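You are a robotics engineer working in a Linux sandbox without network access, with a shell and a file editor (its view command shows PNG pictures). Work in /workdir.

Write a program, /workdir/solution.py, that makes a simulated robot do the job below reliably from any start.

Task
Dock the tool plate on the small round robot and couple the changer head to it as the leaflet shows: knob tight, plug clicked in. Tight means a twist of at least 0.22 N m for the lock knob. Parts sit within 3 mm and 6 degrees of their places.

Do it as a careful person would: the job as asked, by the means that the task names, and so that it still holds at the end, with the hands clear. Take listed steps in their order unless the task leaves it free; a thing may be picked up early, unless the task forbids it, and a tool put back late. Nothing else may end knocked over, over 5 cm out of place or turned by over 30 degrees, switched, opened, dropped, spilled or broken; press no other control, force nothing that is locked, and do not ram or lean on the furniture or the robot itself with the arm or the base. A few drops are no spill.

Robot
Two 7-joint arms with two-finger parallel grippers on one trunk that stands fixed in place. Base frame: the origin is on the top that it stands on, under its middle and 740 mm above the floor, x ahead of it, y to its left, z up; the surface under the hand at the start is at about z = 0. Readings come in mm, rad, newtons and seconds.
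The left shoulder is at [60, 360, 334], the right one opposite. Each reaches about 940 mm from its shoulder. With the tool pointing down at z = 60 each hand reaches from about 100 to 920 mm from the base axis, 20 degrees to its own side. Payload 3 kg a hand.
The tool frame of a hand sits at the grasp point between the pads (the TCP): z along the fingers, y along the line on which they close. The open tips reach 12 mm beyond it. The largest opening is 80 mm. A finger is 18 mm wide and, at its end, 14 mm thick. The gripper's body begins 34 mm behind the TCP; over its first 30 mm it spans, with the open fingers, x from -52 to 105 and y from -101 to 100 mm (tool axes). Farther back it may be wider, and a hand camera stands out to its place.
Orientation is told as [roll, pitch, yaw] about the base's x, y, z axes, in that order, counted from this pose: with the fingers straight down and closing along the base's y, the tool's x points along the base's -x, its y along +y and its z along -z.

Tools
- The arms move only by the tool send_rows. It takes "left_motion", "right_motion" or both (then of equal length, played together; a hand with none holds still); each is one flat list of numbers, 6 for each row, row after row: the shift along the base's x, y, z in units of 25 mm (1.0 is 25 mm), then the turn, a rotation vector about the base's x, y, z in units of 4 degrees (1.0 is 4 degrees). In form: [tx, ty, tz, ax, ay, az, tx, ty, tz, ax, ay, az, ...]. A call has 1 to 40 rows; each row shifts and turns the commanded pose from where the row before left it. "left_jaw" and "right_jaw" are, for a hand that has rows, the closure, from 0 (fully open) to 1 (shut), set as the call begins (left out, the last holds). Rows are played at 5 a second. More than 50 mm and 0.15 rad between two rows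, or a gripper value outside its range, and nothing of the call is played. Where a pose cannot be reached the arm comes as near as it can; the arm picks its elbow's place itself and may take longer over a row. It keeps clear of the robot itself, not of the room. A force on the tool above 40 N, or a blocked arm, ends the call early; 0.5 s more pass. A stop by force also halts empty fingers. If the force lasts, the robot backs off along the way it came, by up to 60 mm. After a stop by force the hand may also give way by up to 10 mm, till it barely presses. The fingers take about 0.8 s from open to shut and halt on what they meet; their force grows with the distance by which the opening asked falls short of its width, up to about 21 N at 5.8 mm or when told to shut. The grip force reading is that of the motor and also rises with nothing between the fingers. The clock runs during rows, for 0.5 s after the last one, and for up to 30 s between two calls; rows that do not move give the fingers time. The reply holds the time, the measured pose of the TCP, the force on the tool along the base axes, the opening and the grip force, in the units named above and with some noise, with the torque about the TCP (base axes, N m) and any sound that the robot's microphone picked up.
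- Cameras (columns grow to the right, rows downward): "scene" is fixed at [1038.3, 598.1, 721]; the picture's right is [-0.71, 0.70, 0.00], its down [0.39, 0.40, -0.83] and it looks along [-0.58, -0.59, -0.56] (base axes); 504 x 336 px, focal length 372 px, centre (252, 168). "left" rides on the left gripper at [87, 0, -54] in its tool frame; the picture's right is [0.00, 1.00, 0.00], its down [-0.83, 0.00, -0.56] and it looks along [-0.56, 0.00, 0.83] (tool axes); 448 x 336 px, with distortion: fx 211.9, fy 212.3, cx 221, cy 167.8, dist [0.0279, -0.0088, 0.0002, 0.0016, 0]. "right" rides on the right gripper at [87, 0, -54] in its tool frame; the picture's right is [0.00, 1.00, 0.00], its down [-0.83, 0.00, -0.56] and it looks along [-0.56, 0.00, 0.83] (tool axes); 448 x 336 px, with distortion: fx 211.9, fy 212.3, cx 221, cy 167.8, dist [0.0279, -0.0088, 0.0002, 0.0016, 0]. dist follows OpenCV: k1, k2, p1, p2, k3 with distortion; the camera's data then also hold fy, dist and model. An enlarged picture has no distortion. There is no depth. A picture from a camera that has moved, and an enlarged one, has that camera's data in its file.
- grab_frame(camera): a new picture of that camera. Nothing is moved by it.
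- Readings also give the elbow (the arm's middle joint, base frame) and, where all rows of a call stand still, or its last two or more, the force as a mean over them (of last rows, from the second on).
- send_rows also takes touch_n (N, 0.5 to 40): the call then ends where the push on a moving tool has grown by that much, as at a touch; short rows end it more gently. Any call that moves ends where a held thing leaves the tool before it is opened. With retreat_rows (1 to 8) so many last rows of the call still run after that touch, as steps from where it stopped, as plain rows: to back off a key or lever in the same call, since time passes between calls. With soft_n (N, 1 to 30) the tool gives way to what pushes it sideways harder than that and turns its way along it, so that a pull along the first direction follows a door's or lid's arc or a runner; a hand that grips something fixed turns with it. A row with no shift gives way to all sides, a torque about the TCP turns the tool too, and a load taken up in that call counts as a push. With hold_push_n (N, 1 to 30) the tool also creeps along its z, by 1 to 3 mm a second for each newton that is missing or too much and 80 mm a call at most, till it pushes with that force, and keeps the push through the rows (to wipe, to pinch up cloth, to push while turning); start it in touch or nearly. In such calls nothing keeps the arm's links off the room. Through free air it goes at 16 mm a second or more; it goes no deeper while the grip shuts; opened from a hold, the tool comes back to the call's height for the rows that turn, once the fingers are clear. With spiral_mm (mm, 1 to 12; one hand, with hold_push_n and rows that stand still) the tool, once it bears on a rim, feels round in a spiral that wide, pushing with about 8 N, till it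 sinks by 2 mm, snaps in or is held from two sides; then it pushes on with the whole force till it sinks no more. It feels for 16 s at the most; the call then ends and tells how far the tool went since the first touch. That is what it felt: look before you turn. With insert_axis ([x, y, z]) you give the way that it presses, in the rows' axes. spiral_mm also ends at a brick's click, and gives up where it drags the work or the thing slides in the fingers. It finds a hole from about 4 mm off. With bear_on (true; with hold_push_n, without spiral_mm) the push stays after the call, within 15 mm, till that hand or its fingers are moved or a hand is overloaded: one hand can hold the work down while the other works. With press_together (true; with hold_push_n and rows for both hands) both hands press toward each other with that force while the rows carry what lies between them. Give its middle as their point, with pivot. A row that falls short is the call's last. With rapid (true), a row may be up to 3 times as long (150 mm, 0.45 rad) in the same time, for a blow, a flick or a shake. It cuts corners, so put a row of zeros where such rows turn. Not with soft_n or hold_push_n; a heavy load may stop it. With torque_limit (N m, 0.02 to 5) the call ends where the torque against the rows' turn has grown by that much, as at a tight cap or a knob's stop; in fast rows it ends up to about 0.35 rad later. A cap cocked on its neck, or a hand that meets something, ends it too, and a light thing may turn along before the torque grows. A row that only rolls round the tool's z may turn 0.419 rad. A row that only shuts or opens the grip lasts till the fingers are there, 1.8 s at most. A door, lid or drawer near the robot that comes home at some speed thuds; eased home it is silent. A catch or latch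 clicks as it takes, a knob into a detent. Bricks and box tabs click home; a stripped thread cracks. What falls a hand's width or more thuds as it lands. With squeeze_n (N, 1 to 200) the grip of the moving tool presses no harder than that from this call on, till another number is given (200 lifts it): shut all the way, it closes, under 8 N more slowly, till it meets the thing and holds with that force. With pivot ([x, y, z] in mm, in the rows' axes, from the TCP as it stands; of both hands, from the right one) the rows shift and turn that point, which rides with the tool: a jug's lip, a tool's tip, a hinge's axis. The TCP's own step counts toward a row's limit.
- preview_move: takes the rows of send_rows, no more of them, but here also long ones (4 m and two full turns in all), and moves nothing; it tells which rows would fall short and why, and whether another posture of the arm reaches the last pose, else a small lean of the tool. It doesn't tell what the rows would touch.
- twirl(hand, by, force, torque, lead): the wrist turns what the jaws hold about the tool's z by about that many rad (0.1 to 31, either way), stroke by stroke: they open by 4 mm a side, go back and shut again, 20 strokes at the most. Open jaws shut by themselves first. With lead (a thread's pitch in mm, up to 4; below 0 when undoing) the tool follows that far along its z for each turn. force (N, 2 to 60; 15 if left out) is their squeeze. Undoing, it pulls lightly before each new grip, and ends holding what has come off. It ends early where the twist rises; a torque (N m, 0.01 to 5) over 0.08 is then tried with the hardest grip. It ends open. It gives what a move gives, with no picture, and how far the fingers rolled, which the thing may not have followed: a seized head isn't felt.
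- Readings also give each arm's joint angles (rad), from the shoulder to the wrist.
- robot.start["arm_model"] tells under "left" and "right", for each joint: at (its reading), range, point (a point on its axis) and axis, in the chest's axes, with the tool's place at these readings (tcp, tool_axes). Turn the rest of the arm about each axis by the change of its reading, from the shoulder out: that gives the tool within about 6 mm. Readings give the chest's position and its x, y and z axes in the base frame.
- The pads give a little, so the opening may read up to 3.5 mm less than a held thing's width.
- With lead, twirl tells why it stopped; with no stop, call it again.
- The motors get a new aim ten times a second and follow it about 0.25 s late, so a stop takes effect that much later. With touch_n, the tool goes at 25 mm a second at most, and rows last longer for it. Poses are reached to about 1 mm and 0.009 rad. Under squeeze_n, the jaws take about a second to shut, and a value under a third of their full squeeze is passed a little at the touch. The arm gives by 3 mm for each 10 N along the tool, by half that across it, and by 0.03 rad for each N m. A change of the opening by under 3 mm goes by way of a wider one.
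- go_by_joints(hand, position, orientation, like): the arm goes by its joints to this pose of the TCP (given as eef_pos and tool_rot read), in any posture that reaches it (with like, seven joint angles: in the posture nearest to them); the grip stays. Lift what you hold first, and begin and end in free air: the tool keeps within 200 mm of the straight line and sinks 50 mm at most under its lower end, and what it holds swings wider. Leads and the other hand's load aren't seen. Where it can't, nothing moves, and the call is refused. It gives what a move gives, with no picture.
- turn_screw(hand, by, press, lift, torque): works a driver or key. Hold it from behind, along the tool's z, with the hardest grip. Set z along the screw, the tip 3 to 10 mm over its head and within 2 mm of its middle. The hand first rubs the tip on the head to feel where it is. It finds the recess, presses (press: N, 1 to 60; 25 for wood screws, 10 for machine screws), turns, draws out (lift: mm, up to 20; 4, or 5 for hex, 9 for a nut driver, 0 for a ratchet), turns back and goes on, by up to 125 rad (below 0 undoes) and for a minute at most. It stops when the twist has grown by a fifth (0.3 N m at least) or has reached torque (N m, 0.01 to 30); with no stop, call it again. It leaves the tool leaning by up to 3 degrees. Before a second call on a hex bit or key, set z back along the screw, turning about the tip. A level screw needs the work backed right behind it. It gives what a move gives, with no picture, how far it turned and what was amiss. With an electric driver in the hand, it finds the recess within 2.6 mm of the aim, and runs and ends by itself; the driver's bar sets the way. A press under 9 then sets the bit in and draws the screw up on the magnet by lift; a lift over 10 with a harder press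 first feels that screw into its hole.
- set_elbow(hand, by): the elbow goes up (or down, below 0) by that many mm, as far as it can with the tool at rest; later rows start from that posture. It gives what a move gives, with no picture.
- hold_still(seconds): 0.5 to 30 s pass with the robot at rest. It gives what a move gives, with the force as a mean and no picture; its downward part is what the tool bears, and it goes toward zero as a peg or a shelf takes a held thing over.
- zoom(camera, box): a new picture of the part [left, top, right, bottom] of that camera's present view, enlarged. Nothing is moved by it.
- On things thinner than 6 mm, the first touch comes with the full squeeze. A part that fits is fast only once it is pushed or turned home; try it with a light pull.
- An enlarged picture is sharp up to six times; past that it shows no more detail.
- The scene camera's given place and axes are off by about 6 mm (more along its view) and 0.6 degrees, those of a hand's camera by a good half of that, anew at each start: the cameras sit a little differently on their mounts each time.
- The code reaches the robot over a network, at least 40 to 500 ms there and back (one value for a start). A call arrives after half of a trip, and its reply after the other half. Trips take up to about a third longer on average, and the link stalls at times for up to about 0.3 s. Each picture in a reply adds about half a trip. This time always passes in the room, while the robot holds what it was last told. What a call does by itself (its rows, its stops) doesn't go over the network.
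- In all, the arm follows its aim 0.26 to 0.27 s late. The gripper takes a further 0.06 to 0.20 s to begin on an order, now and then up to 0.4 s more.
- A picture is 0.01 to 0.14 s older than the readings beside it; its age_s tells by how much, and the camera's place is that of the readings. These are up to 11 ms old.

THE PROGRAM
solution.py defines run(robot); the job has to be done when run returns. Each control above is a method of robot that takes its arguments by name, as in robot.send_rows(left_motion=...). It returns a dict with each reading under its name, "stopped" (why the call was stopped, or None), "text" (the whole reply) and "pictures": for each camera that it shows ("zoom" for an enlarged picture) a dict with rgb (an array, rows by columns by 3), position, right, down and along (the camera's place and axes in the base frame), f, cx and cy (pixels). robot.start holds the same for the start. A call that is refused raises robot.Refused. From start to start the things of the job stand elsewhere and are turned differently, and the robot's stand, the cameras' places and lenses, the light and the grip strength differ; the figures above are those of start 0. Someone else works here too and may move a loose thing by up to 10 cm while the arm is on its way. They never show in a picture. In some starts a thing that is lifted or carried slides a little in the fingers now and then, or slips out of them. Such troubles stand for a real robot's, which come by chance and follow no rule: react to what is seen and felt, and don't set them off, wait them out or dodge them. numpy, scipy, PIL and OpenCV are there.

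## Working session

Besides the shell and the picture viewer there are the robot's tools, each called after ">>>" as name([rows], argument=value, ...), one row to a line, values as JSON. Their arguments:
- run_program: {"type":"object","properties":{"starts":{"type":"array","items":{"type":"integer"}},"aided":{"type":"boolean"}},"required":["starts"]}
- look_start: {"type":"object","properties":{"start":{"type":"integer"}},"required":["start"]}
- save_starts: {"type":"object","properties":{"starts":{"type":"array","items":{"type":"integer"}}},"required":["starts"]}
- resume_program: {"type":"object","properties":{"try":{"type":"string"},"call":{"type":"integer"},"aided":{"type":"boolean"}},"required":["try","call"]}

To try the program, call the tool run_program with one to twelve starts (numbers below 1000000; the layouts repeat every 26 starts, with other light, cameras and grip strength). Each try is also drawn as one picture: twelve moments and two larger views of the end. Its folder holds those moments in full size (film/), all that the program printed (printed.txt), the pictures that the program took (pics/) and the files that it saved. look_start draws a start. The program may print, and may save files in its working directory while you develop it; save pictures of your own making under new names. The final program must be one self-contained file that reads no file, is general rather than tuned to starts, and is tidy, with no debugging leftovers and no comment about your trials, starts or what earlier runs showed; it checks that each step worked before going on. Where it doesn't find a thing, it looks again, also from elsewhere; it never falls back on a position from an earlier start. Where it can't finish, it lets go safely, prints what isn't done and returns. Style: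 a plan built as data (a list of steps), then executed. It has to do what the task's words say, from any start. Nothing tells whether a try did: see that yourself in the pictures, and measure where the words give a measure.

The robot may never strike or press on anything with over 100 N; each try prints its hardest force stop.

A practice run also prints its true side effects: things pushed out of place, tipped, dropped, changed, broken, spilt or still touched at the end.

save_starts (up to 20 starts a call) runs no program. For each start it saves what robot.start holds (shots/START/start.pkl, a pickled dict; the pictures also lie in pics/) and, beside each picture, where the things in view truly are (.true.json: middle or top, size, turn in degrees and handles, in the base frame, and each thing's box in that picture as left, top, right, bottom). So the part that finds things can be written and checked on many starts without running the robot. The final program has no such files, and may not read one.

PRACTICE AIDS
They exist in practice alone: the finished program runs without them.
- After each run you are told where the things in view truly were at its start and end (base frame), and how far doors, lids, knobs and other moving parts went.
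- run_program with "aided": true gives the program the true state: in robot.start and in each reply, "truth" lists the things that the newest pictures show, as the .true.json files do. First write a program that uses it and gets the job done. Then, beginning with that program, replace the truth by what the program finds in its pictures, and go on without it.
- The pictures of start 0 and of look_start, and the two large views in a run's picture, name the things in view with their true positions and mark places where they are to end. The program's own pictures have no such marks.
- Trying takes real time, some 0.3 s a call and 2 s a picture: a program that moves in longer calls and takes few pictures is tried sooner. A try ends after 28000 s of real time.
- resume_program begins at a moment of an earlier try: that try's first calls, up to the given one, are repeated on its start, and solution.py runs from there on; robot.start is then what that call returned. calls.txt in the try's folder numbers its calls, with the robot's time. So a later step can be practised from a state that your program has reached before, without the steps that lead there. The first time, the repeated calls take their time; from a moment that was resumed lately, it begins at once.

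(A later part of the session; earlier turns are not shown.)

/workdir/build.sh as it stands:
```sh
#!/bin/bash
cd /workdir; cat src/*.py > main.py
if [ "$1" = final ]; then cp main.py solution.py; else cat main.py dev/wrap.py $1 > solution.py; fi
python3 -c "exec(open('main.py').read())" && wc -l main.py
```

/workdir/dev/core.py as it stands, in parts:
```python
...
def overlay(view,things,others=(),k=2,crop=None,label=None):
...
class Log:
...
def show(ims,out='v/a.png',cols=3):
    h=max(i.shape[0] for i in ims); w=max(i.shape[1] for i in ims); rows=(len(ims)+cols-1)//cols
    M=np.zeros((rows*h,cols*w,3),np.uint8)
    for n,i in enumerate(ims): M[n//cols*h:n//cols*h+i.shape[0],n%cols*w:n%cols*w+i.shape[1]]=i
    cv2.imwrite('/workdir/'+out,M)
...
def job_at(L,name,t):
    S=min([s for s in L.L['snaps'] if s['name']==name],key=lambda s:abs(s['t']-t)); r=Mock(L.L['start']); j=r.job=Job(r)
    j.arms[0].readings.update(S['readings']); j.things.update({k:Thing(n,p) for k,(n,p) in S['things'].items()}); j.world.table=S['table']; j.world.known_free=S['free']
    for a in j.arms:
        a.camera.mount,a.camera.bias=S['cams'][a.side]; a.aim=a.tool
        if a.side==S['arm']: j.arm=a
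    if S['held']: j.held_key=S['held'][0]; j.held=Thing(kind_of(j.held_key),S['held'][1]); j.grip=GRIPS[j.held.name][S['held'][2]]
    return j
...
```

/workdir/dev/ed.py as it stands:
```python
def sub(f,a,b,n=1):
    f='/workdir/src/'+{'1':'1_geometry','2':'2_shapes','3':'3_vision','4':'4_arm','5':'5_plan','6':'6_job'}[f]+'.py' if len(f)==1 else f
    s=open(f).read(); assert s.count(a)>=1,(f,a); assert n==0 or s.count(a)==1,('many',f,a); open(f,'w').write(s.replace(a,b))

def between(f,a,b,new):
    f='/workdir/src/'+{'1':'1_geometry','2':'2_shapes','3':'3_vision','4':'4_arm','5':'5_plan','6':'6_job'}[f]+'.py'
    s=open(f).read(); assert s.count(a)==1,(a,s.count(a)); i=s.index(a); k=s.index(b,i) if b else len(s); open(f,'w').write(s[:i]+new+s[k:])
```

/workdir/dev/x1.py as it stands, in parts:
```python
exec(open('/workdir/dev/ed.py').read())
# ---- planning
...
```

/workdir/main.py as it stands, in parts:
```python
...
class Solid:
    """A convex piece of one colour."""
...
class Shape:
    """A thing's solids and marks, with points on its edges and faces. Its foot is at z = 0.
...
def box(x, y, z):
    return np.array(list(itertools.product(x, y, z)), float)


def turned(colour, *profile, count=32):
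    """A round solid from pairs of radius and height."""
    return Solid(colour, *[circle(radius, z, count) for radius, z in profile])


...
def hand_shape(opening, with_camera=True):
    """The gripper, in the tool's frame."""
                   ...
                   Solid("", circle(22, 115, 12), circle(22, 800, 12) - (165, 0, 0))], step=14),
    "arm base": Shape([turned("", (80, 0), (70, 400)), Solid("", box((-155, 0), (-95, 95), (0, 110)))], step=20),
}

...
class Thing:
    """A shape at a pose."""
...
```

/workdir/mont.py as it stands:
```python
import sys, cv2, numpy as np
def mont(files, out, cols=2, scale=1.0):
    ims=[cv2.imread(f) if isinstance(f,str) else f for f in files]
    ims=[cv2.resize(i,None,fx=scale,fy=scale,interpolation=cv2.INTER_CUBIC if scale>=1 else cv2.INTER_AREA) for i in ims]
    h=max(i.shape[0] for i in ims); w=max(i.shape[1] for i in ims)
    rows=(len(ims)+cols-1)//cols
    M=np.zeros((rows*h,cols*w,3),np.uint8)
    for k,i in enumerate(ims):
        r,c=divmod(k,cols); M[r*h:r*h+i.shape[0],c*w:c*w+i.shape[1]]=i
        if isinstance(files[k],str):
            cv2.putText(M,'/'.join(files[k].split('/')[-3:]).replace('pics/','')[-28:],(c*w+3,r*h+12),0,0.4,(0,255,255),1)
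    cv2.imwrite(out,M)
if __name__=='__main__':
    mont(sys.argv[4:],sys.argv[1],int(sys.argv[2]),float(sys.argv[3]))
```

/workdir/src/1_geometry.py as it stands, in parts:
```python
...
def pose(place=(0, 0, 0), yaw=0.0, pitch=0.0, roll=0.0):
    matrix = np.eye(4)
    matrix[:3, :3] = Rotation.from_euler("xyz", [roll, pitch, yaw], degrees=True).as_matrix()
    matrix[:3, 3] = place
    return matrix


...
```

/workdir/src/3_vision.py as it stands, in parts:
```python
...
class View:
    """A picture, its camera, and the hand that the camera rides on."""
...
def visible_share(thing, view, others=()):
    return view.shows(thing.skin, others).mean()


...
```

View /workdir/v/a.png

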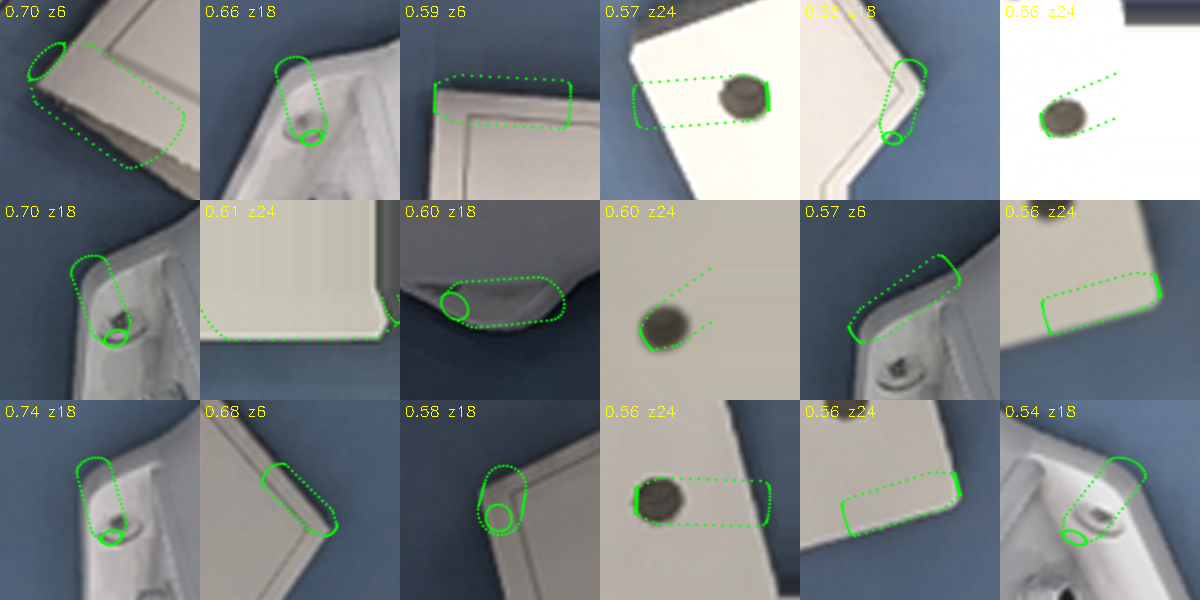

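```bash
cd /workdir && cat > dev/a14.py <<'E'
exec(open('/workdir/dev/core.py').read())
ims=[]
for s in ('1','6','11'):
    L=Log('012_start'+s); j=job_at(L,'carry_out',0)
    ids=[i for i,v in enumerate(L.V) if v['tag'].endswith('prepare/survey')]; F=[]
    for i in ids:
        a=j.arms[L.V[i]['cam']=='right']; v=View(L.V[i]['pic'],a.camera,Thing('hand',pose(a.camera.bias-L.V[i]['bias'])@L.V[i]['tool'],hand_shape(80,False)))
        if max(visible_share(f,v) for f in j.world.fixtures[1:])>0.1: ims.append(overlay(v,j.world.fixtures,k=1))
show(ims[:4],cols=4)
E
python3 dev/a14.py
```

```text
(no output)
```

View /workdir/v/a.png

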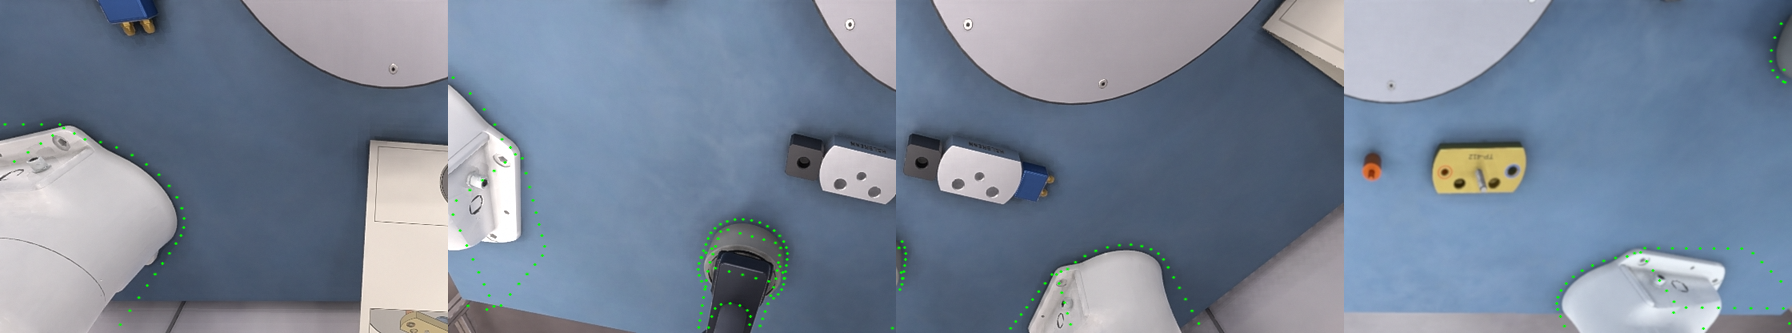

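```bash
cd /workdir && python3 - <<'E'
exec(open('/workdir/dev/ed.py').read())
sub('2','''    "arm base": Shape([turned("", (80, 0), (70, 400)), Solid("", box((-155, 0), (-95, 95), (0, 110)))], step=20),''','''    "arm base": Shape([turned("", (80, 0), (70, 400)),
                       Solid("", box((-155, 35), (-100, 100), (0, 20)), box((-155, 0), (-75, 75), (110,)))], step=20),''')
E
./build.sh
```

```text
1884 main.py
```

>>> run_program(starts=[1,2,4,6,7,9,10,11,13,14,15,16], aided=true)

```text
start 1: the program ran to its end; ended at 632 s after 278 calls; force stops 0; side effects: none; picture: runs/013_start1/film.png
truly, at the start (base frame, mm): blue rest post middle [644.0, -184.0, 25.0], turned -22.0 degrees; orange rest post middle [423.0, 132.0, 25.0], turned -151.0 degrees; oval tool plate middle [304.0, 142.0, 27.0], turned 1.0 degrees; guide pin middle [566.0, -172.0, 18.0], turned 156.0 degrees; guide pin middle [723.0, -195.0, 18.0], turned -159.0 degrees; changer head middle [173.0, -98.0, 13.0], turned 96.0 degrees; lock knob middle [584.0, 135.0, 9.0], turned -164.0 degrees; code plug middle [722.0, -145.0, 22.0], turned 74.0 degrees; leaflet middle [580.0, -390.0, 133.0], turned 176.0 degrees; small round robot middle [400.0, -80.0, 50.0], turned -180.0 degrees; peg holder middle [670.0, -60.0, 9.0], turned -180.0 degrees
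truly, at the end (base frame, mm): blue rest post middle [438.0, -80.0, 113.0], turned 77.0 degrees; oval tool plate middle [401.0, -80.0, 151.0], turned 180.0 degrees; guide pin middle [421.0, -96.0, 146.0], turned 109.0 degrees; guide pin middle [381.0, -95.0, 146.0], turned 154.0 degrees; changer head middle [403.0, -81.0, 153.0], turned 180.0 degrees; lock knob middle [401.0, -80.0, 175.0], turned 92.0 degrees; code plug middle [337.0, -80.0, 178.0], turned 75.0 degrees; small round robot middle [400.0, -80.0, 50.0], turned 180.0 degrees; leaflet middle [580.0, -390.0, 133.0], turned 176.0 degrees; peg holder middle [670.0, -60.0, 9.0], turned -180.0 degrees
blue post: done
orange post: done
plate: the plate has left the fingers
plate: done
pin 1: done
pin 2: done
head: done
knob: done
plug: done
The job is done.
real 1282 s cpu 101 s from 18:28:15

start 2: the program ran to its end; ended at 743 s after 337 calls; force stops 0; side effects: none; picture: runs/013_start2/film.png
truly, at the start (base frame, mm): blue rest post middle [525.0, 357.0, 25.0], turned -151.0 degrees; orange rest post middle [241.0, 66.0, 25.0], turned -159.0 degrees; oval tool plate middle [348.0, -291.0, 27.0], turned -128.0 degrees; guide pin middle [498.0, 124.0, 18.0], turned 18.0 degrees; guide pin middle [343.0, 352.0, 18.0], turned 138.0 degrees; changer head middle [575.0, -292.0, 13.0], turned -57.0 degrees; lock knob middle [144.0, 34.0, 9.0], turned 85.0 degrees; code plug middle [551.0, 134.0, 22.0], turned -10.0 degrees; small round robot middle [430.0, -50.0, 50.0], turned -90.0 degrees; leaflet middle [715.0, 309.0, 133.0], turned -93.0 degrees; peg holder middle [410.0, 220.0, 9.0], turned -90.0 degrees
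truly, at the end (base frame, mm): blue rest post middle [430.0, -12.0, 113.0], turned -58.0 degrees; orange rest post middle [430.0, -88.0, 113.0], turned 170.0 degrees; oval tool plate middle [430.0, -50.0, 151.0], turned -90.0 degrees; guide pin middle [445.0, -70.0, 146.0], turned 55.0 degrees; changer head middle [430.0, -48.0, 153.0], turned -91.0 degrees; lock knob middle [430.0, -50.0, 175.0], turned -144.0 degrees; code plug middle [429.0, -114.0, 178.0], turned 35.0 degrees; small round robot middle [430.0, -50.0, 50.0], turned -90.0 degrees; peg holder middle [410.0, 220.0, 9.0], turned -90.0 degrees
blue post: done
orange post: done
plate: the plate has left the fingers
plate: the plate has to be gripped anew
plate: the plate has left the fingers
plate: done
pin 1: the pin 1 has left the fingers
pin 1: stopped in row 1 (right hand): the held thing left the tool; the commanded pose is now the measured one
pin 1: done
pin 2: done
head: done
knob: done
plug: done
The job is done.
real 1381 s cpu 135 s from 18:28:38

start 4: the program ran to its end; ended at 696 s after 303 calls; force stops 0; side effects: none; picture: runs/013_start4/film.png
truly, at the start (base frame, mm): blue rest post middle [499.0, -17.0, 25.0], turned -69.0 degrees; orange rest post middle [173.0, -120.0, 25.0], turned 177.0 degrees; oval tool plate middle [320.0, -400.0, 27.0], turned -75.0 degrees; guide pin middle [252.0, 43.0, 18.0], turned 161.0 degrees; guide pin middle [490.0, 146.0, 18.0], turned 177.0 degrees; changer head middle [489.0, -487.0, 13.0], turned -37.0 degrees; lock knob middle [150.0, -192.0, 9.0], turned 64.0 degrees; code plug middle [440.0, 59.0, 22.0], turned 35.0 degrees; leaflet middle [669.0, -50.0, 133.0], turned -103.0 degrees; peg holder middle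 [360.0, 70.0, 9.0], turned -90.0 degrees; small round robot middle [380.0, -200.0, 50.0], turned -90.0 degrees
truly, at the end (base frame, mm): blue rest post middle [380.0, -162.0, 113.0], turned -10.0 degrees; oval tool plate middle [380.0, -200.0, 151.0], turned -89.0 degrees; guide pin middle [395.0, -220.0, 146.0], turned -168.0 degrees; changer head middle [380.0, -199.0, 153.0], turned -89.0 degrees; lock knob middle [380.0, -200.0, 175.0], turned 20.0 degrees; code plug middle [381.0, -265.0, 178.0], turned 110.0 degrees; peg holder middle [360.0, 70.0, 9.0], turned -90.0 degrees; leaflet middle [669.0, -50.0, 133.0], turned -103.0 degrees; small round robot middle [380.0, -200.0, 50.0], turned -90.0 degrees
blue post: done
orange post: done
plate: done
pin 1: the pin 1 is not where it was
pin 1: the pin 1 is not where it was
pin 1: done
pin 2: done
head: done
knob: the knob has to be gripped anew
knob: done
plug: done
The job is done.
real 1326 s cpu 133 s from 18:27:54

start 6: the program ran to its end; ended at 591 s after 264 calls; force stops 0; side effects: none; picture: runs/013_start6/film.png
truly, at the start (base frame, mm): blue rest post middle [528.0, 149.0, 25.0], turned 42.0 degrees; orange rest post middle [584.0, 134.0, 25.0], turned -162.0 degrees; oval tool plate middle [303.0, 128.0, 27.0], turned -48.0 degrees; guide pin middle [436.0, 181.0, 18.0], turned 73.0 degrees; guide pin middle [504.0, -251.0, 18.0], turned -110.0 degrees; changer head middle [135.0, -28.0, 13.0], turned -49.0 degrees; lock knob middle [777.0, 31.0, 9.0], turned 134.0 degrees; code plug middle [592.0, 24.0, 22.0], turned 24.0 degrees; leaflet middle [763.0, -359.0, 133.0], turned 171.0 degrees; small round robot middle [400.0, -80.0, 50.0], turned -180.0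 degrees; peg holder middle [670.0, -60.0, 9.0], turned -180.0 degrees
truly, at the end (base frame, mm): blue rest post middle [438.0, -80.0, 113.0], turned 168.0 degrees; orange rest post middle [362.0, -80.0, 113.0], turned -177.0 degrees; oval tool plate middle [400.0, -81.0, 151.0], turned -180.0 degrees; guide pin middle [380.0, -96.0, 146.0], turned -158.0 degrees; changer head middle [402.0, -81.0, 153.0], turned -180.0 degrees; lock knob middle [400.0, -81.0, 175.0], turned 134.0 degrees; code plug middle [336.0, -81.0, 178.0], turned 23.0 degrees; small round robot middle [400.0, -80.0, 50.0], turned 180.0 degrees; peg holder middle [670.0, -60.0, 9.0], turned -180.0 degrees
blue post: done
orange post: done
plate: done
pin 1: done
pin 2: done
head: done
knob: done
plug: done
The job is done.
real 1192 s cpu 104 s from 18:28:14

start 7: the program ran to its end; ended at 520 s after 231 calls; force stops 0; side effects: none; picture: runs/013_start7/film.png
truly, at the start (base frame, mm): blue rest post middle [177.0, -196.0, 25.0], turned -54.0 degrees; orange rest post middle [406.0, 68.0, 25.0], turned 109.0 degrees; oval tool plate middle [269.0, -376.0, 27.0], turned 34.0 degrees; guide pin middle [45.0, -129.0, 18.0], turned 151.0 degrees; guide pin middle [76.0, 211.0, 18.0], turned -97.0 degrees; changer head middle [571.0, -189.0, 13.0], turned -152.0 degrees; lock knob middle [23.0, 197.0, 9.0], turned -23.0 degrees; code plug middle [99.0, -100.0, 22.0], turned 56.0 degrees; leaflet middle [476.0, 225.0, 133.0], turned -52.0 degrees; small round robot middle [339.0, -85.0, 50.0], turned -45.0 degrees
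truly, at the end (base frame, mm): blue rest post middle [313.0, -58.0, 113.0], turned 39.0 degrees; orange rest post middle [366.0, -112.0, 113.0], turned 47.0 degrees; oval tool plate middle [339.0, -85.0, 151.0], turned -45.0 degrees; guide pin middle [45.0, -129.0, 18.0], turned 151.0 degrees; guide pin middle [336.0, -61.0, 146.0], turned -113.0 degrees; changer head middle [571.0, -189.0, 13.0], turned -152.0 degrees; lock knob middle [23.0, 197.0, 9.0], turned -23.0 degrees; code plug middle [99.0, -100.0, 22.0], turned 56.0 degrees; leaflet middle [477.0, 226.0, 133.0], turned -52.0 degrees; small round robot middle [339.0, -85.0, 50.0], turned -45.0 degrees
blue post: the blue post has left the fingers
blue post: done
orange post: done
plate: the plate has to be gripped anew
plate: done
pin 1: done
pin 2: no place to set the pin 2 down
pin 2: no place to set the pin 2 down
pin 2: no place to set the pin 2 down
pin 2: no place to set the pin 2 down
pin 2: no place to set the pin 2 down
pin 2: no place to set the pin 2 down
pin 2: no place to set the pin 2 down
pin 2: no place to set the pin 2 down
pin 2: no place to set the pin 2 down
pin 2: no place to set the pin 2 down
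Not done: pin 2, head, knob, plug
real 2607 s cpu 1739 s from 18:28:39

start 9: the program ran to its end; ended at 690 s after 303 calls; force stops 0; side effects: none; picture: runs/013_start9/film.png
truly, at the start (base frame, mm): blue rest post middle [523.0, 64.0, 25.0], turned 165.0 degrees; orange rest post middle [163.0, 193.0, 25.0], turned -150.0 degrees; oval tool plate middle [285.0, -369.0, 27.0], turned -168.0 degrees; guide pin middle [455.0, 58.0, 18.0], turned -93.0 degrees; guide pin middle [222.0, -43.0, 18.0], turned -55.0 degrees; changer head middle [478.0, -333.0, 13.0], turned 23.0 degrees; lock knob middle [133.0, -187.0, 9.0], turned -165.0 degrees; code plug middle [168.0, -8.0, 22.0], turned -176.0 degrees; leaflet middle [662.0, 45.0, 133.0], turned -88.0 degrees; small round robot middle [380.0, -100.0, 50.0], turned -90.0 degrees; peg holder middle [360.0, 170.0, 9.0], turned -90.0 degrees
truly, at the end (base frame, mm): blue rest post middle [380.0, -62.0, 113.0], turned 58.0 degrees; oval tool plate middle [380.0, -100.0, 151.0], turned -89.0 degrees; guide pin middle [396.0, -119.0, 146.0], turned -167.0 degrees; changer head middle [380.0, -98.0, 153.0], turned -89.0 degrees; lock knob middle [380.0, -100.0, 175.0], turned -20.0 degrees; code plug middle [381.0, -164.0, 178.0], turned -115.0 degrees; small round robot middle [380.0, -100.0, 50.0], turned -90.0 degrees; leaflet middle [662.0, 45.0, 133.0], turned -88.0 degrees; peg holder middle [360.0, 170.0, 9.0], turned -90.0 degrees
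blue post: done
orange post: done
plate: done
pin 1: done
pin 2: done
head: done
knob: the knob has to be gripped anew
knob: done
plug: done
The job is done.
real 1375 s cpu 158 s from 18:28:16

start 10: the program ran to its end; ended at 407 s after 192 calls; force stops 0; side effects: none; picture: runs/013_start10/film.png
truly, at the start (base frame, mm): blue rest post middle [809.0, -159.0, 25.0], turned -92.0 degrees; orange rest post middle [757.0, -24.0, 25.0], turned 29.0 degrees; oval tool plate middle [345.0, 42.0, 27.0], turned -42.0 degrees; guide pin middle [910.0, -147.0, 18.0], turned -159.0 degrees; guide pin middle [642.0, 110.0, 18.0], turned 24.0 degrees; changer head middle [486.0, -262.0, 13.0], turned -3.0 degrees; lock knob middle [704.0, 124.0, 9.0], turned 133.0 degrees; code plug middle [818.0, 109.0, 22.0], turned -126.0 degrees; small round robot middle [600.0, -80.0, 50.0], turned -180.0 degrees
truly, at the end (base frame, mm): blue rest post middle [638.0, -80.0, 113.0], turned 43.0 degrees; orange rest post middle [562.0, -80.0, 113.0], turned 119.0 degrees; oval tool plate middle [600.0, -80.0, 151.0], turned -180.0 degrees; guide pin middle [910.0, -147.0, 18.0], turned -159.0 degrees; guide pin middle [642.0, 110.0, 18.0], turned 24.0 degrees; changer head middle [486.0, -262.0, 13.0], turned -3.0 degrees; lock knob middle [704.0, 124.0, 9.0], turned 133.0 degrees; code plug middle [818.0, 109.0, 22.0], turned -126.0 degrees; small round robot middle [600.0, -80.0, 50.0], turned 180.0 degrees
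blue post: done
orange post: done
plate: done
pin 1: the pin 1 is out of reach
pin 1: the pin 1 is out of reach
pin 1: the pin 1 is out of reach
pin 1: the pin 1 is out of reach
pin 1: the pin 1 is out of reach
pin 1: the pin 1 is out of reach
pin 1: the pin 1 is out of reach
pin 1: the pin 1 is out of reach
pin 1: the pin 1 is out of reach
pin 1: the pin 1 is out of reach
Not done: pin 1, pin 2, head, knob, plug
real 897 s cpu 211 s from 18:27:51

start 11: the program ran to its end; ended at 671 s after 328 calls; force stops 0; side effects: none; picture: runs/013_start11/film.png
truly, at the start (base frame, mm): orange rest post middle [132.0, -96.0, 25.0], turned -128.0 degrees; oval tool plate middle [285.0, -425.0, 27.0], turned -69.0 degrees; guide pin middle [174.0, 73.0, 18.0], turned 18.0 degrees; guide pin middle [255.0, -225.0, 18.0], turned -56.0 degrees; changer head middle [540.0, -367.0, 13.0], turned 10.0 degrees; lock knob middle [266.0, -23.0, 9.0], turned -102.0 degrees; code plug middle [537.0, 142.0, 22.0], turned -144.0 degrees; leaflet middle [706.0, 68.0, 133.0], turned -85.0 degrees; small round robot middle [430.0, -150.0, 50.0], turned -90.0 degrees; peg holder middle [410.0, 120.0, 9.0], turned -90.0 degrees
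truly, at the end (base frame, mm): orange rest post middle [430.0, -187.0, 113.0], turned -102.0 degrees; oval tool plate middle [430.0, -149.0, 151.0], turned -91.0 degrees; changer head middle [431.0, -146.0, 153.0], turned -91.0 degrees; lock knob middle [430.0, -149.0, 175.0], turned -150.0 degrees; code plug middle [430.0, -212.0, 179.0], turned 127.0 degrees; peg holder middle [410.0, 120.0, 9.0], turned -90.0 degrees; small round robot middle [430.0, -150.0, 50.0], turned -90.0 degrees; leaflet middle [706.0, 68.0, 133.0], turned -85.0 degrees
blue post: done
orange post: done
plate: done
pin 1: the pin 1 has left the fingers
pin 1: done
pin 2: done
head: the head has left the fingers
head: done
knob: done
plug: done
The job is done.
real 1291 s cpu 128 s from 18:27:53

start 13: the program ran to its end; ended at 574 s after 244 calls; force stops 0; side effects: none; picture: runs/013_start13/film.png
truly, at the start (base frame, mm): blue rest post middle [556.0, -14.0, 25.0], turned 0.0 degrees; orange rest post middle [578.0, 32.0, 25.0], turned 127.0 degrees; guide pin middle [498.0, 140.0, 18.0], turned -92.0 degrees; guide pin middle [594.0, -136.0, 18.0], turned 52.0 degrees; changer head middle [157.0, -105.0, 13.0], turned -119.0 degrees; lock knob middle [577.0, 166.0, 9.0], turned 1.0 degrees; code plug middle [787.0, 86.0, 22.0], turned 109.0 degrees; leaflet middle [676.0, -363.0, 133.0], turned 173.0 degrees; peg holder middle [670.0, -60.0, 9.0], turned -180.0 degrees; small round robot middle [400.0, -80.0, 50.0], turned -180.0 degrees
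truly, at the end (base frame, mm): blue rest post middle [438.0, -80.0, 113.0], turned 37.0 degrees; orange rest post middle [362.0, -80.0, 113.0], turned 145.0 degrees; oval tool plate middle [399.0, -80.0, 151.0], turned 180.0 degrees; guide pin middle [419.0, -95.0, 146.0], turned -48.0 degrees; guide pin middle [379.0, -95.0, 146.0], turned 79.0 degrees; changer head middle [401.0, -79.0, 153.0], turned 180.0 degrees; lock knob middle [399.0, -80.0, 175.0], turned -107.0 degrees; code plug middle [335.0, -79.0, 178.0], turned 140.0 degrees; small round robot middle [400.0, -80.0, 50.0], turned 180.0 degrees; peg holder middle [670.0, -60.0, 9.0], turned -180.0 degrees; leaflet middle [676.0, -363.0, 133.0], turned 173.0 degrees
blue post: the blue post is not where it was
blue post: done
orange post: done
plate: done
pin 1: done
pin 2: done
head: done
knob: done
plug: done
The job is done.
real 1205 s cpu 114 s from 18:28:15

start 14: the program ran to its end; ended at 1319 s after 1042 calls; force stops 0; side effects: none; picture: runs/013_start14/film.png
truly, at the start (base frame, mm): blue rest post middle [377.0, 295.0, 25.0], turned 43.0 degrees; orange rest post middle [592.0, 139.0, 25.0], turned 99.0 degrees; oval tool plate middle [206.0, -302.0, 27.0], turned 33.0 degrees; guide pin middle [493.0, 7.0, 18.0], turned -44.0 degrees; guide pin middle [320.0, 53.0, 18.0], turned -61.0 degrees; changer head middle [541.0, -344.0, 13.0], turned -11.0 degrees; lock knob middle [251.0, -42.0, 9.0], turned 116.0 degrees; code plug middle [559.0, 220.0, 22.0], turned 47.0 degrees; leaflet middle [744.0, 159.0, 133.0], turned -93.0 degrees; small round robot middle [430.0, -150.0, 50.0], turned -90.0 degrees; peg holder middle [410.0, 120.0, 9.0], turned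 -90.0 degrees
truly, at the end (base frame, mm): blue rest post middle [430.0, -112.0, 113.0], turned 147.0 degrees; orange rest post middle [430.0, -188.0, 113.0], turned 23.0 degrees; oval tool plate middle [430.0, -150.0, 151.0], turned -90.0 degrees; guide pin middle [445.0, -171.0, 146.0], turned -14.0 degrees; changer head middle [430.0, -149.0, 153.0], turned -90.0 degrees; lock knob middle [423.0, -185.0, 175.0], turned -97.0 degrees; code plug middle [559.0, 220.0, 22.0], turned 47.0 degrees; leaflet middle [744.0, 159.0, 133.0], turned -93.0 degrees; peg holder middle [410.0, 120.0, 9.0], turned -90.0 degrees
blue post: done
orange post: done
plate: the plate has to be gripped anew
plate: the plate has to be gripped anew
plate: done
pin 1: done
pin 2: done
head: done
knob: the knob is not tight; its top is -4.5 mm above its place
knob: the knob is not to be seen
knob: the knob is not to be seen
knob: the knob is not to be seen
knob: the knob is not to be seen
knob: the knob is not to be seen
knob: the knob is not to be seen
knob: the knob is not to be seen
knob: the knob is not to be seen
knob: the knob is not to be seen
Not done: knob, plug
real 1862 s cpu 192 s from 18:28:37

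start 15: the program ran to its end; ended at 629 s after 283 calls; force stops 0; side effects: none; picture: runs/013_start15/film.png
truly, at the start (base frame, mm): blue rest post middle [749.0, 60.0, 25.0], turned 116.0 degrees; orange rest post middle [713.0, -142.0, 25.0], turned -151.0 degrees; oval tool plate middle [261.0, 131.0, 27.0], turned -3.0 degrees; guide pin middle [589.0, -149.0, 18.0], turned -121.0 degrees; guide pin middle [570.0, 34.0, 18.0], turned 120.0 degrees; changer head middle [113.0, -143.0, 13.0], turned 101.0 degrees; lock knob middle [593.0, 133.0, 9.0], turned 143.0 degrees; code plug middle [388.0, 157.0, 22.0], turned -146.0 degrees; leaflet middle [576.0, -334.0, 133.0], turned 177.0 degrees; peg holder middle [670.0, -60.0, 9.0], turned -180.0 degrees; small round robot middle [400.0, -80.0, 50.0], turned -180.0 degrees
truly, at the end (base frame, mm): blue rest post middle [438.0, -80.0, 113.0], turned -145.0 degrees; orange rest post middle [362.0, -80.0, 113.0], turned -150.0 degrees; oval tool plate middle [401.0, -80.0, 151.0], turned -180.0 degrees; guide pin middle [381.0, -95.0, 146.0], turned 168.0 degrees; guide pin middle [421.0, -95.0, 146.0], turned 12.0 degrees; changer head middle [402.0, -80.0, 153.0], turned 180.0 degrees; lock knob middle [401.0, -80.0, 175.0], turned -159.0 degrees; code plug middle [336.0, -80.0, 178.0], turned -131.0 degrees; small round robot middle [400.0, -80.0, 50.0], turned 180.0 degrees; leaflet middle [576.0, -334.0, 133.0], turned 177.0 degrees; peg holder middle [670.0, -60.0, 9.0], turned -180.0 degrees
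blue post: done
orange post: done
plate: done
pin 1: done
pin 2: done
head: the head has to be gripped anew
head: done
knob: done
plug: done
The job is done.
real 1222 s cpu 99 s from 18:27:53

start 16: the program ran to its end; ended at 647 s after 285 calls; force stops 0; side effects: none; picture: runs/013_start16/film.png
truly, at the start (base frame, mm): blue rest post middle [662.0, -162.0, 25.0], turned -71.0 degrees; orange rest post middle [566.0, -28.0, 25.0], turned -170.0 degrees; oval tool plate middle [497.0, 158.0, 27.0], turned -18.0 degrees; guide pin middle [562.0, -159.0, 18.0], turned -177.0 degrees; guide pin middle [580.0, 226.0, 18.0], turned 3.0 degrees; changer head middle [191.0, -86.0, 13.0], turned 92.0 degrees; lock knob middle [589.0, -223.0, 9.0], turned -97.0 degrees; code plug middle [606.0, 72.0, 22.0], turned 91.0 degrees; leaflet middle [602.0, -378.0, 133.0], turned -179.0 degrees; peg holder middle [670.0, -60.0, 9.0], turned -180.0 degrees; small round robot middle [400.0, -80.0, 50.0], turned -180.0 degrees
truly, at the end (base frame, mm): blue rest post middle [438.0, -80.0, 113.0], turned 80.0 degrees; orange rest post middle [362.0, -80.0, 113.0], turned 142.0 degrees; oval tool plate middle [400.0, -80.0, 151.0], turned 180.0 degrees; guide pin middle [380.0, -95.0, 146.0], turned -125.0 degrees; guide pin middle [420.0, -95.0, 146.0], turned 123.0 degrees; changer head middle [402.0, -79.0, 153.0], turned 180.0 degrees; lock knob middle [400.0, -80.0, 175.0], turned 60.0 degrees; code plug middle [336.0, -79.0, 178.0], turned 61.0 degrees; small round robot middle [400.0, -80.0, 50.0], turned 180.0 degrees; peg holder middle [670.0, -60.0, 9.0], turned -180.0 degrees; leaflet middle [602.0, -378.0, 133.0], turned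 -179.0 degrees
blue post: done
orange post: done
plate: done
pin 1: done
pin 2: done
head: the head has left the fingers
head: done
knob: done
plug: done
The job is done.
real 1274 s cpu 130 s from 18:28:37
```

```bash
cd /workdir && ls && wc -l src/*.py && cat build.sh && cat src/1_geometry.py src/2_shapes.py
```

```text
build.sh
dev
main.py
mont.py
pics
runs
shots
solution.py
src
src_012
start0
tr.sh
v
  110 src/1_geometry.py
  205 src/2_shapes.py
  465 src/3_vision.py
  215 src/4_arm.py
  327 src/5_plan.py
  562 src/6_job.py
 1884 total
#!/bin/bash
cd /workdir; cat src/*.py > main.py
if [ "$1" = final ]; then cp main.py solution.py; else cat main.py dev/wrap.py $1 > solution.py; fi
python3 -c "exec(open('main.py').read())" && wc -l main.py
"""Dock the tool plate on the round robot and couple the changer head to it.

Lengths are in mm and angles in degrees, in the robot's base frame, unless a name says otherwise.
A pose is a 4 x 4 matrix. A hand's state is (x, y, z, yaw, pitch): its fingers always close level.
"""
import copy
import itertools
from dataclasses import dataclass, field
from functools import lru_cache

import cv2
import numpy as np
from numpy.lib.stride_tricks import sliding_window_view
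from scipy.ndimage import gaussian_filter1d
from scipy.optimize import least_squares
from scipy.spatial import ConvexHull, KDTree
from scipy.spatial.transform import Rotation


class Trouble(Exception):
    """Something did not work out; the step may be tried again."""


def ask(robot, control, **arguments):
    try:
        return getattr(robot, control)(**arguments)
    except robot.Refused as refusal:
        raise Trouble(f"{control} was refused: {refusal}") from refusal


# ------------------------------------------------------------------------------------ geometry

UP = np.array([0.0, 0.0, 1.0])
TOOL_DOWN = np.diag([-1.0, 1.0, -1.0, 1.0])


def pose(place=(0, 0, 0), yaw=0.0, pitch=0.0, roll=0.0):
    matrix = np.eye(4)
    matrix[:3, :3] = Rotation.from_euler("xyz", [roll, pitch, yaw], degrees=True).as_matrix()
    matrix[:3, 3] = place
    return matrix


def tool_poses(states):
    """The tool's poses for an array of hand states."""
    states = np.reshape(states, (-1, 5))
    matrices = np.tile(np.eye(4), (len(states), 1, 1))
    matrices[:, :3, :3] = Rotation.from_euler("yz", states[:, [4, 3]], degrees=True).as_matrix()
    matrices[:, :3, 3] = states[:, :3]
    return matrices @ TOOL_DOWN


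def state_of(tool):
    """The hand state nearest to a pose of the tool."""
    turn = (tool @ TOOL_DOWN)[:3, :3]
    angles = np.degrees([np.arctan2(-turn[0, 1], turn[1, 1]), np.arctan2(-turn[2, 0], turn[2, 2])])
    return np.r_[tool[:3, 3], angles]


def nudge(offsets):
    """A small motion, given as a shift and a rotation vector."""
    matrix = np.eye(4)
    matrix[:3, :3] = cv2.Rodrigues(np.radians(offsets[3:]))[0]
    matrix[:3, 3] = offsets[:3]
    return matrix


def inverse(matrix):
    return np.linalg.inv(matrix)


def moved(matrix, points):
    return np.asarray(points, float) @ matrix[:3, :3].T + matrix[:3, 3]


def length(vectors):
    return np.linalg.norm(vectors, axis=-1)


def unit(vectors):
    return vectors / np.maximum(length(vectors), 1e-9)[..., None]


def heading(vector):
    return np.degrees(np.arctan2(vector[..., 1], vector[..., 0]))


def direction(yaw):
    return np.array([np.cos(np.radians(yaw)), np.sin(np.radians(yaw)), 0.0])


def wrapped(angle):
    return (angle + 180) % 360 - 180


def angle_between(first, second):
    return float(np.degrees(np.arccos(np.clip(first @ second, -1, 1))))


def hull_of(*groups):
    """The corners of the least convex area that holds some groups of flat points."""
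    points = np.vstack(groups).astype(np.float32)
    return cv2.convexHull(points)[:, 0] if len(points) else points


def thinned(points, step):
    """Indices of about one point for each cube of the given size."""
    return np.unique(np.floor(points / step + 0.37).astype(int), axis=0, return_index=True)[1]


# -------------------------------------------------------------------------------------- shapes

CAMERA_IN_TOOL = np.array([[0, -0.827, -0.562, 87], [1, 0, 0, 0], [0, -0.562, 0.827, -54], [0, 0, 0, 1]])


class Solid:
    """A convex piece of one colour."""

    def __init__(self, colour, *corners):
        self.colour = colour
        self.hull = ConvexHull(np.vstack(corners))
        self.corners = self.hull.points[self.hull.vertices]
        self.planes = np.unique(self.hull.equations.round(4) + 0.0, axis=0)

    def edges(self, step):
        """Rows of: a point on an edge, the edge's direction, the normals of its two faces."""
        hull, rows = self.hull, []
        for face, others in enumerate(hull.neighbors):
            for other in others[others > face]:
                first, second = hull.equations[[face, other], :3]
                if first @ second < 0.99999:
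                    a, b = hull.points[np.intersect1d(hull.simplices[face], hull.simplices[other])]
                    count = max(1, round(length(b - a) / step))
                    rows += [np.r_[a + (b - a) * (i + 0.5) / count, unit(b - a), first, second]
                             for i in range(count)]
        return np.array(rows)

    def faces(self, step):
        """Rows of: a point on the surface, the normal there."""
        rows = []
        for (a, b, c), plane in zip(self.hull.points[self.hull.simplices], self.hull.equations):
            count = int(2 * max(length(b - a), length(c - a)) / step) + 1
            u, v = (np.mgrid[:count, :count].reshape(2, -1, 1) + 1 / 3) / count
            points = (a + u * (b - a) + v * (c - a))[(u + v)[:, 0] < 1]
            rows.append(np.c_[points, np.tile(plane[:3], (len(points), 1))])
        rows = np.vstack(rows)
        return rows[thinned(rows[:, :3], step)]

    def distance(self, points):
        """How far points lie outside: exact over a face, too small beside an edge."""
        return (points @ self.planes[:, :3].T + self.planes[:, 3]).max(-1)

    def hides(self, points, eye):
        height = points @ self.planes[:, :3].T + self.planes[:, 3] + 0.3
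        climb = (eye - points) @ self.planes[:, :3].T
        crossing = -height / np.where(np.abs(climb) < 1e-9, 1e-9, climb)
        enter = np.where(climb < 0, crossing, 0).max(1)
        return enter < np.where(climb >= 0, crossing, 1).min(1)


@dataclass
class Mark:
    """A ring on a top face or, with no inner radius, a rim such as the mouth of a hole."""
    centre: tuple
    outer: float
    inner: float = 0.0
    colour: str = ""


class Shape:
    """A thing's solids and marks, with points on its edges and faces. Its foot is at z = 0.

    Solids given as bulk take up room, but are too rough to be matched with pictures.
    """

    def __init__(self, solids, marks=(), step=2.5, bulk=()):
        self.solids, self.marks = [*solids, *bulk], marks
        self.corners = np.vstack([solid.corners for solid in self.solids])
        low, high = self.corners.min(0), self.corners.max(0)
        self.size, self.middle = high - low, (low + high) / 2
        self.radius = length(self.corners - self.middle).max()
        edges, faces, colours = [solid.edges(step) for solid in solids], [], []
        for solid in solids:
            rows = solid.faces(step)
            for mark in marks:
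                rows = rows[length(rows[:, :3] - mark.centre) > mark.outer + 1]
            faces.append(rows)
            colours += [solid.colour] * len(rows)
        for mark in marks:
            out, up = circle(1, 0, 28), np.tile(UP, (28, 1))
            edges += [np.c_[mark.centre + radius * out, np.cross(up, out), up, up]
                      for radius in (mark.inner, mark.outer) if radius]
            if mark.colour:
                faces.append(np.c_[mark.centre + (mark.inner + mark.outer) / 2 * out, up])
                colours += [mark.colour] * 28
        self.edges, self.faces, self.colours = np.vstack(edges), np.vstack(faces), np.array(colours)
        skin = np.vstack([self.corners, self.edges[:, :3], self.faces[:, :3]]
                         + [solid.faces(step)[:, :3] for solid in bulk])
        self.skin = skin[thinned(skin, max(step, 4))]

    def distance(self, points):
        return np.min([solid.distance(points) for solid in self.solids], axis=0)

    def hides(self, points, eye):
        hidden = length(np.cross(unit(points - eye), self.middle - eye)) < self.radius
        if hidden.any():
            hidden[hidden] = np.any([solid.hides(points[hidden], eye) for solid in self.solids], axis=0)
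        return hidden


def circle(radius, z, count=32):
    return np.array([radius * direction(360 * i / count) + z * UP for i in range(count)])


def box(x, y, z):
    return np.array(list(itertools.product(x, y, z)), float)


def turned(colour, *profile, count=32):
    """A round solid from pairs of radius and height."""
    return Solid(colour, *[circle(radius, z, count) for radius, z in profile])


def oval(colour, radius, half_width, height):
    """A disc with two flat sides."""
    limit = np.degrees(np.arcsin(half_width / radius))
    rim = np.array([side * radius * direction(a) for a in np.linspace(-limit, limit, 13) for side in (1, -1)])
    return Solid(colour, rim, rim + height * UP)


def rest_post(colour, spigot, pin):
    return Shape([turned(colour, (spigot - 1.2, 0), (spigot, 1.5), (spigot, 12)),
                  turned(colour, (10, 12), (10, 36)),
                  turned(colour, (pin, 36), (pin, 45), (pin - 1.5, 49))])


@lru_cache(None)
def hand_shape(opening, with_camera=True):
    """The gripper, in the tool's frame."""
    gap = opening / 2
    fingers = [Solid("", box((-9, 9), (side * gap, side * (gap + 14)), (-8, 12)),
                     box((-10.5, 10.5), (side * (gap + 13), side * (gap + 28)), (-34,))) for side in (1, -1)]
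    palm = Solid("", box((-19, 19), (-101, 101), (-34,)), box((-32, 32), (-103, 103), (-85, -160)))
    sensor = Solid("", box((-52, -20), (-16, 16), (-78, -42)))
    camera = Solid("", moved(CAMERA_IN_TOOL, box((-13, 13), (-13, 13), (-25, 0))))
    stalk = Solid("", box((88,), (-6, 6), (-76, -62)), box((28,), (-6, 6), (-96, -80)))
    return Shape(fingers + [palm, sensor] + [camera, stalk] * with_camera, step=12)


ROUND_PARTS = ("blue post", "orange post", "pin", "knob", "plug")
PIN_HOLES = [(-20, 15), (20, 15)]
RINGS = [Mark((-38, 0, 100), 14.95, 12, "blue ink"), Mark((38, 0, 100), 14.95, 12, "orange ink")]
DRUM = [turned("grey", (118, 88), (118, 100), count=72), turned("", (126, 10), (126, 45), (118, 86), count=72)]
SHAPES = {
    "drum": Shape(DRUM, step=10),
    "round robot": Shape([], [Mark((0, 0, 100), 118), *RINGS], step=10, bulk=DRUM),
    "blue post": rest_post("blue", 6, 5),
    "orange post": rest_post("orange", 5, 3.5),
    "plate": Shape(
        [oval("gold", 51.6, 26.8, 16), turned("", (3.8, 16), (3.8, 54), count=16)],
        [Mark((-38, 0, 16), 8.4, 6.7, "not gold"), Mark((38, 0, 16), 8.4, 6.7)]
        + [Mark((*hole, 16), 7.3) for hole in PIN_HOLES], step=3),
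    "pin": Shape([turned("steel", (5, 0), (6, 1), (6, 30), (3.5, 36))]),
    "head": Shape(
        [oval("grey", 45.8, 26.7, 26), Solid("blue", box((-75.5, -45), (-16.8, 16.8), (0, 21.5))),
         Solid("black", box((45.7, 81.8), (-17.8, 17.8), (0, 26)))],
        [Mark((0, 0, 26), 5.5), Mark((64, 0, 26), 7.3)] + [Mark((*hole, 26), 7.3) for hole in PIN_HOLES], step=3,
        bulk=[Solid("", box((-87, -75), (-13, 13), (6, 16)))]),
    "knob": Shape([turned("red", (17.2, 0), (16.7, 18))], [Mark((0, 0, 18), 6.4, 4.4)]),
    "plug": Shape([turned("", (5.5, 0), (6, 1), (6, 10)), turned("", (9, 10), (9, 20.1)),
                   turned("green", (8.9, 20.1), (8.9, 37.1), (5.8, 43.2))]),
    "holder": Shape([Solid("white", box((-75, 75), (-50, 50), (0, 18)))], step=8),
    "leaflet": Shape([Solid("white", box((-210, 210), (-96, -94), (0,)), box((-210, 210), (94, 96), (265,)))],
                     step=14),
    "mast": Shape([turned("", (55, 0), (55, 50)), Solid("", box((-130, 70), (-35, 35), (50, 115))),
                   Solid("", circle(22, 115, 12), circle(22, 800, 12) - (165, 0, 0))], step=14),
    "arm base": Shape([turned("", (80, 0), (70, 400)),
                       Solid("", box((-155, 35), (-100, 100), (0, 20)), box((-155, 0), (-75, 75), (110,)))], step=20),
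}


@dataclass
class Thing:
    """A shape at a pose."""
    name: str
    pose: np.ndarray
    shape: Shape = None
    score: float = 0.0

    def __post_init__(self):
        self.shape = self.shape or SHAPES[self.name]

    @property
    def middle(self):
        return moved(self.pose, self.shape.middle)

    @property
    def skin(self):
        return moved(self.pose, self.shape.skin)

    def at(self, new_pose):
        return Thing(self.name, new_pose, self.shape, self.score)

    def distance(self, points):
        return self.shape.distance(moved(inverse(self.pose), points))

    def hides(self, points, eye):
        back = inverse(self.pose)
        return self.shape.hides(moved(back, points), moved(back, eye))


def upright(thing):
    return thing.pose[2, 2] > 0.95
```

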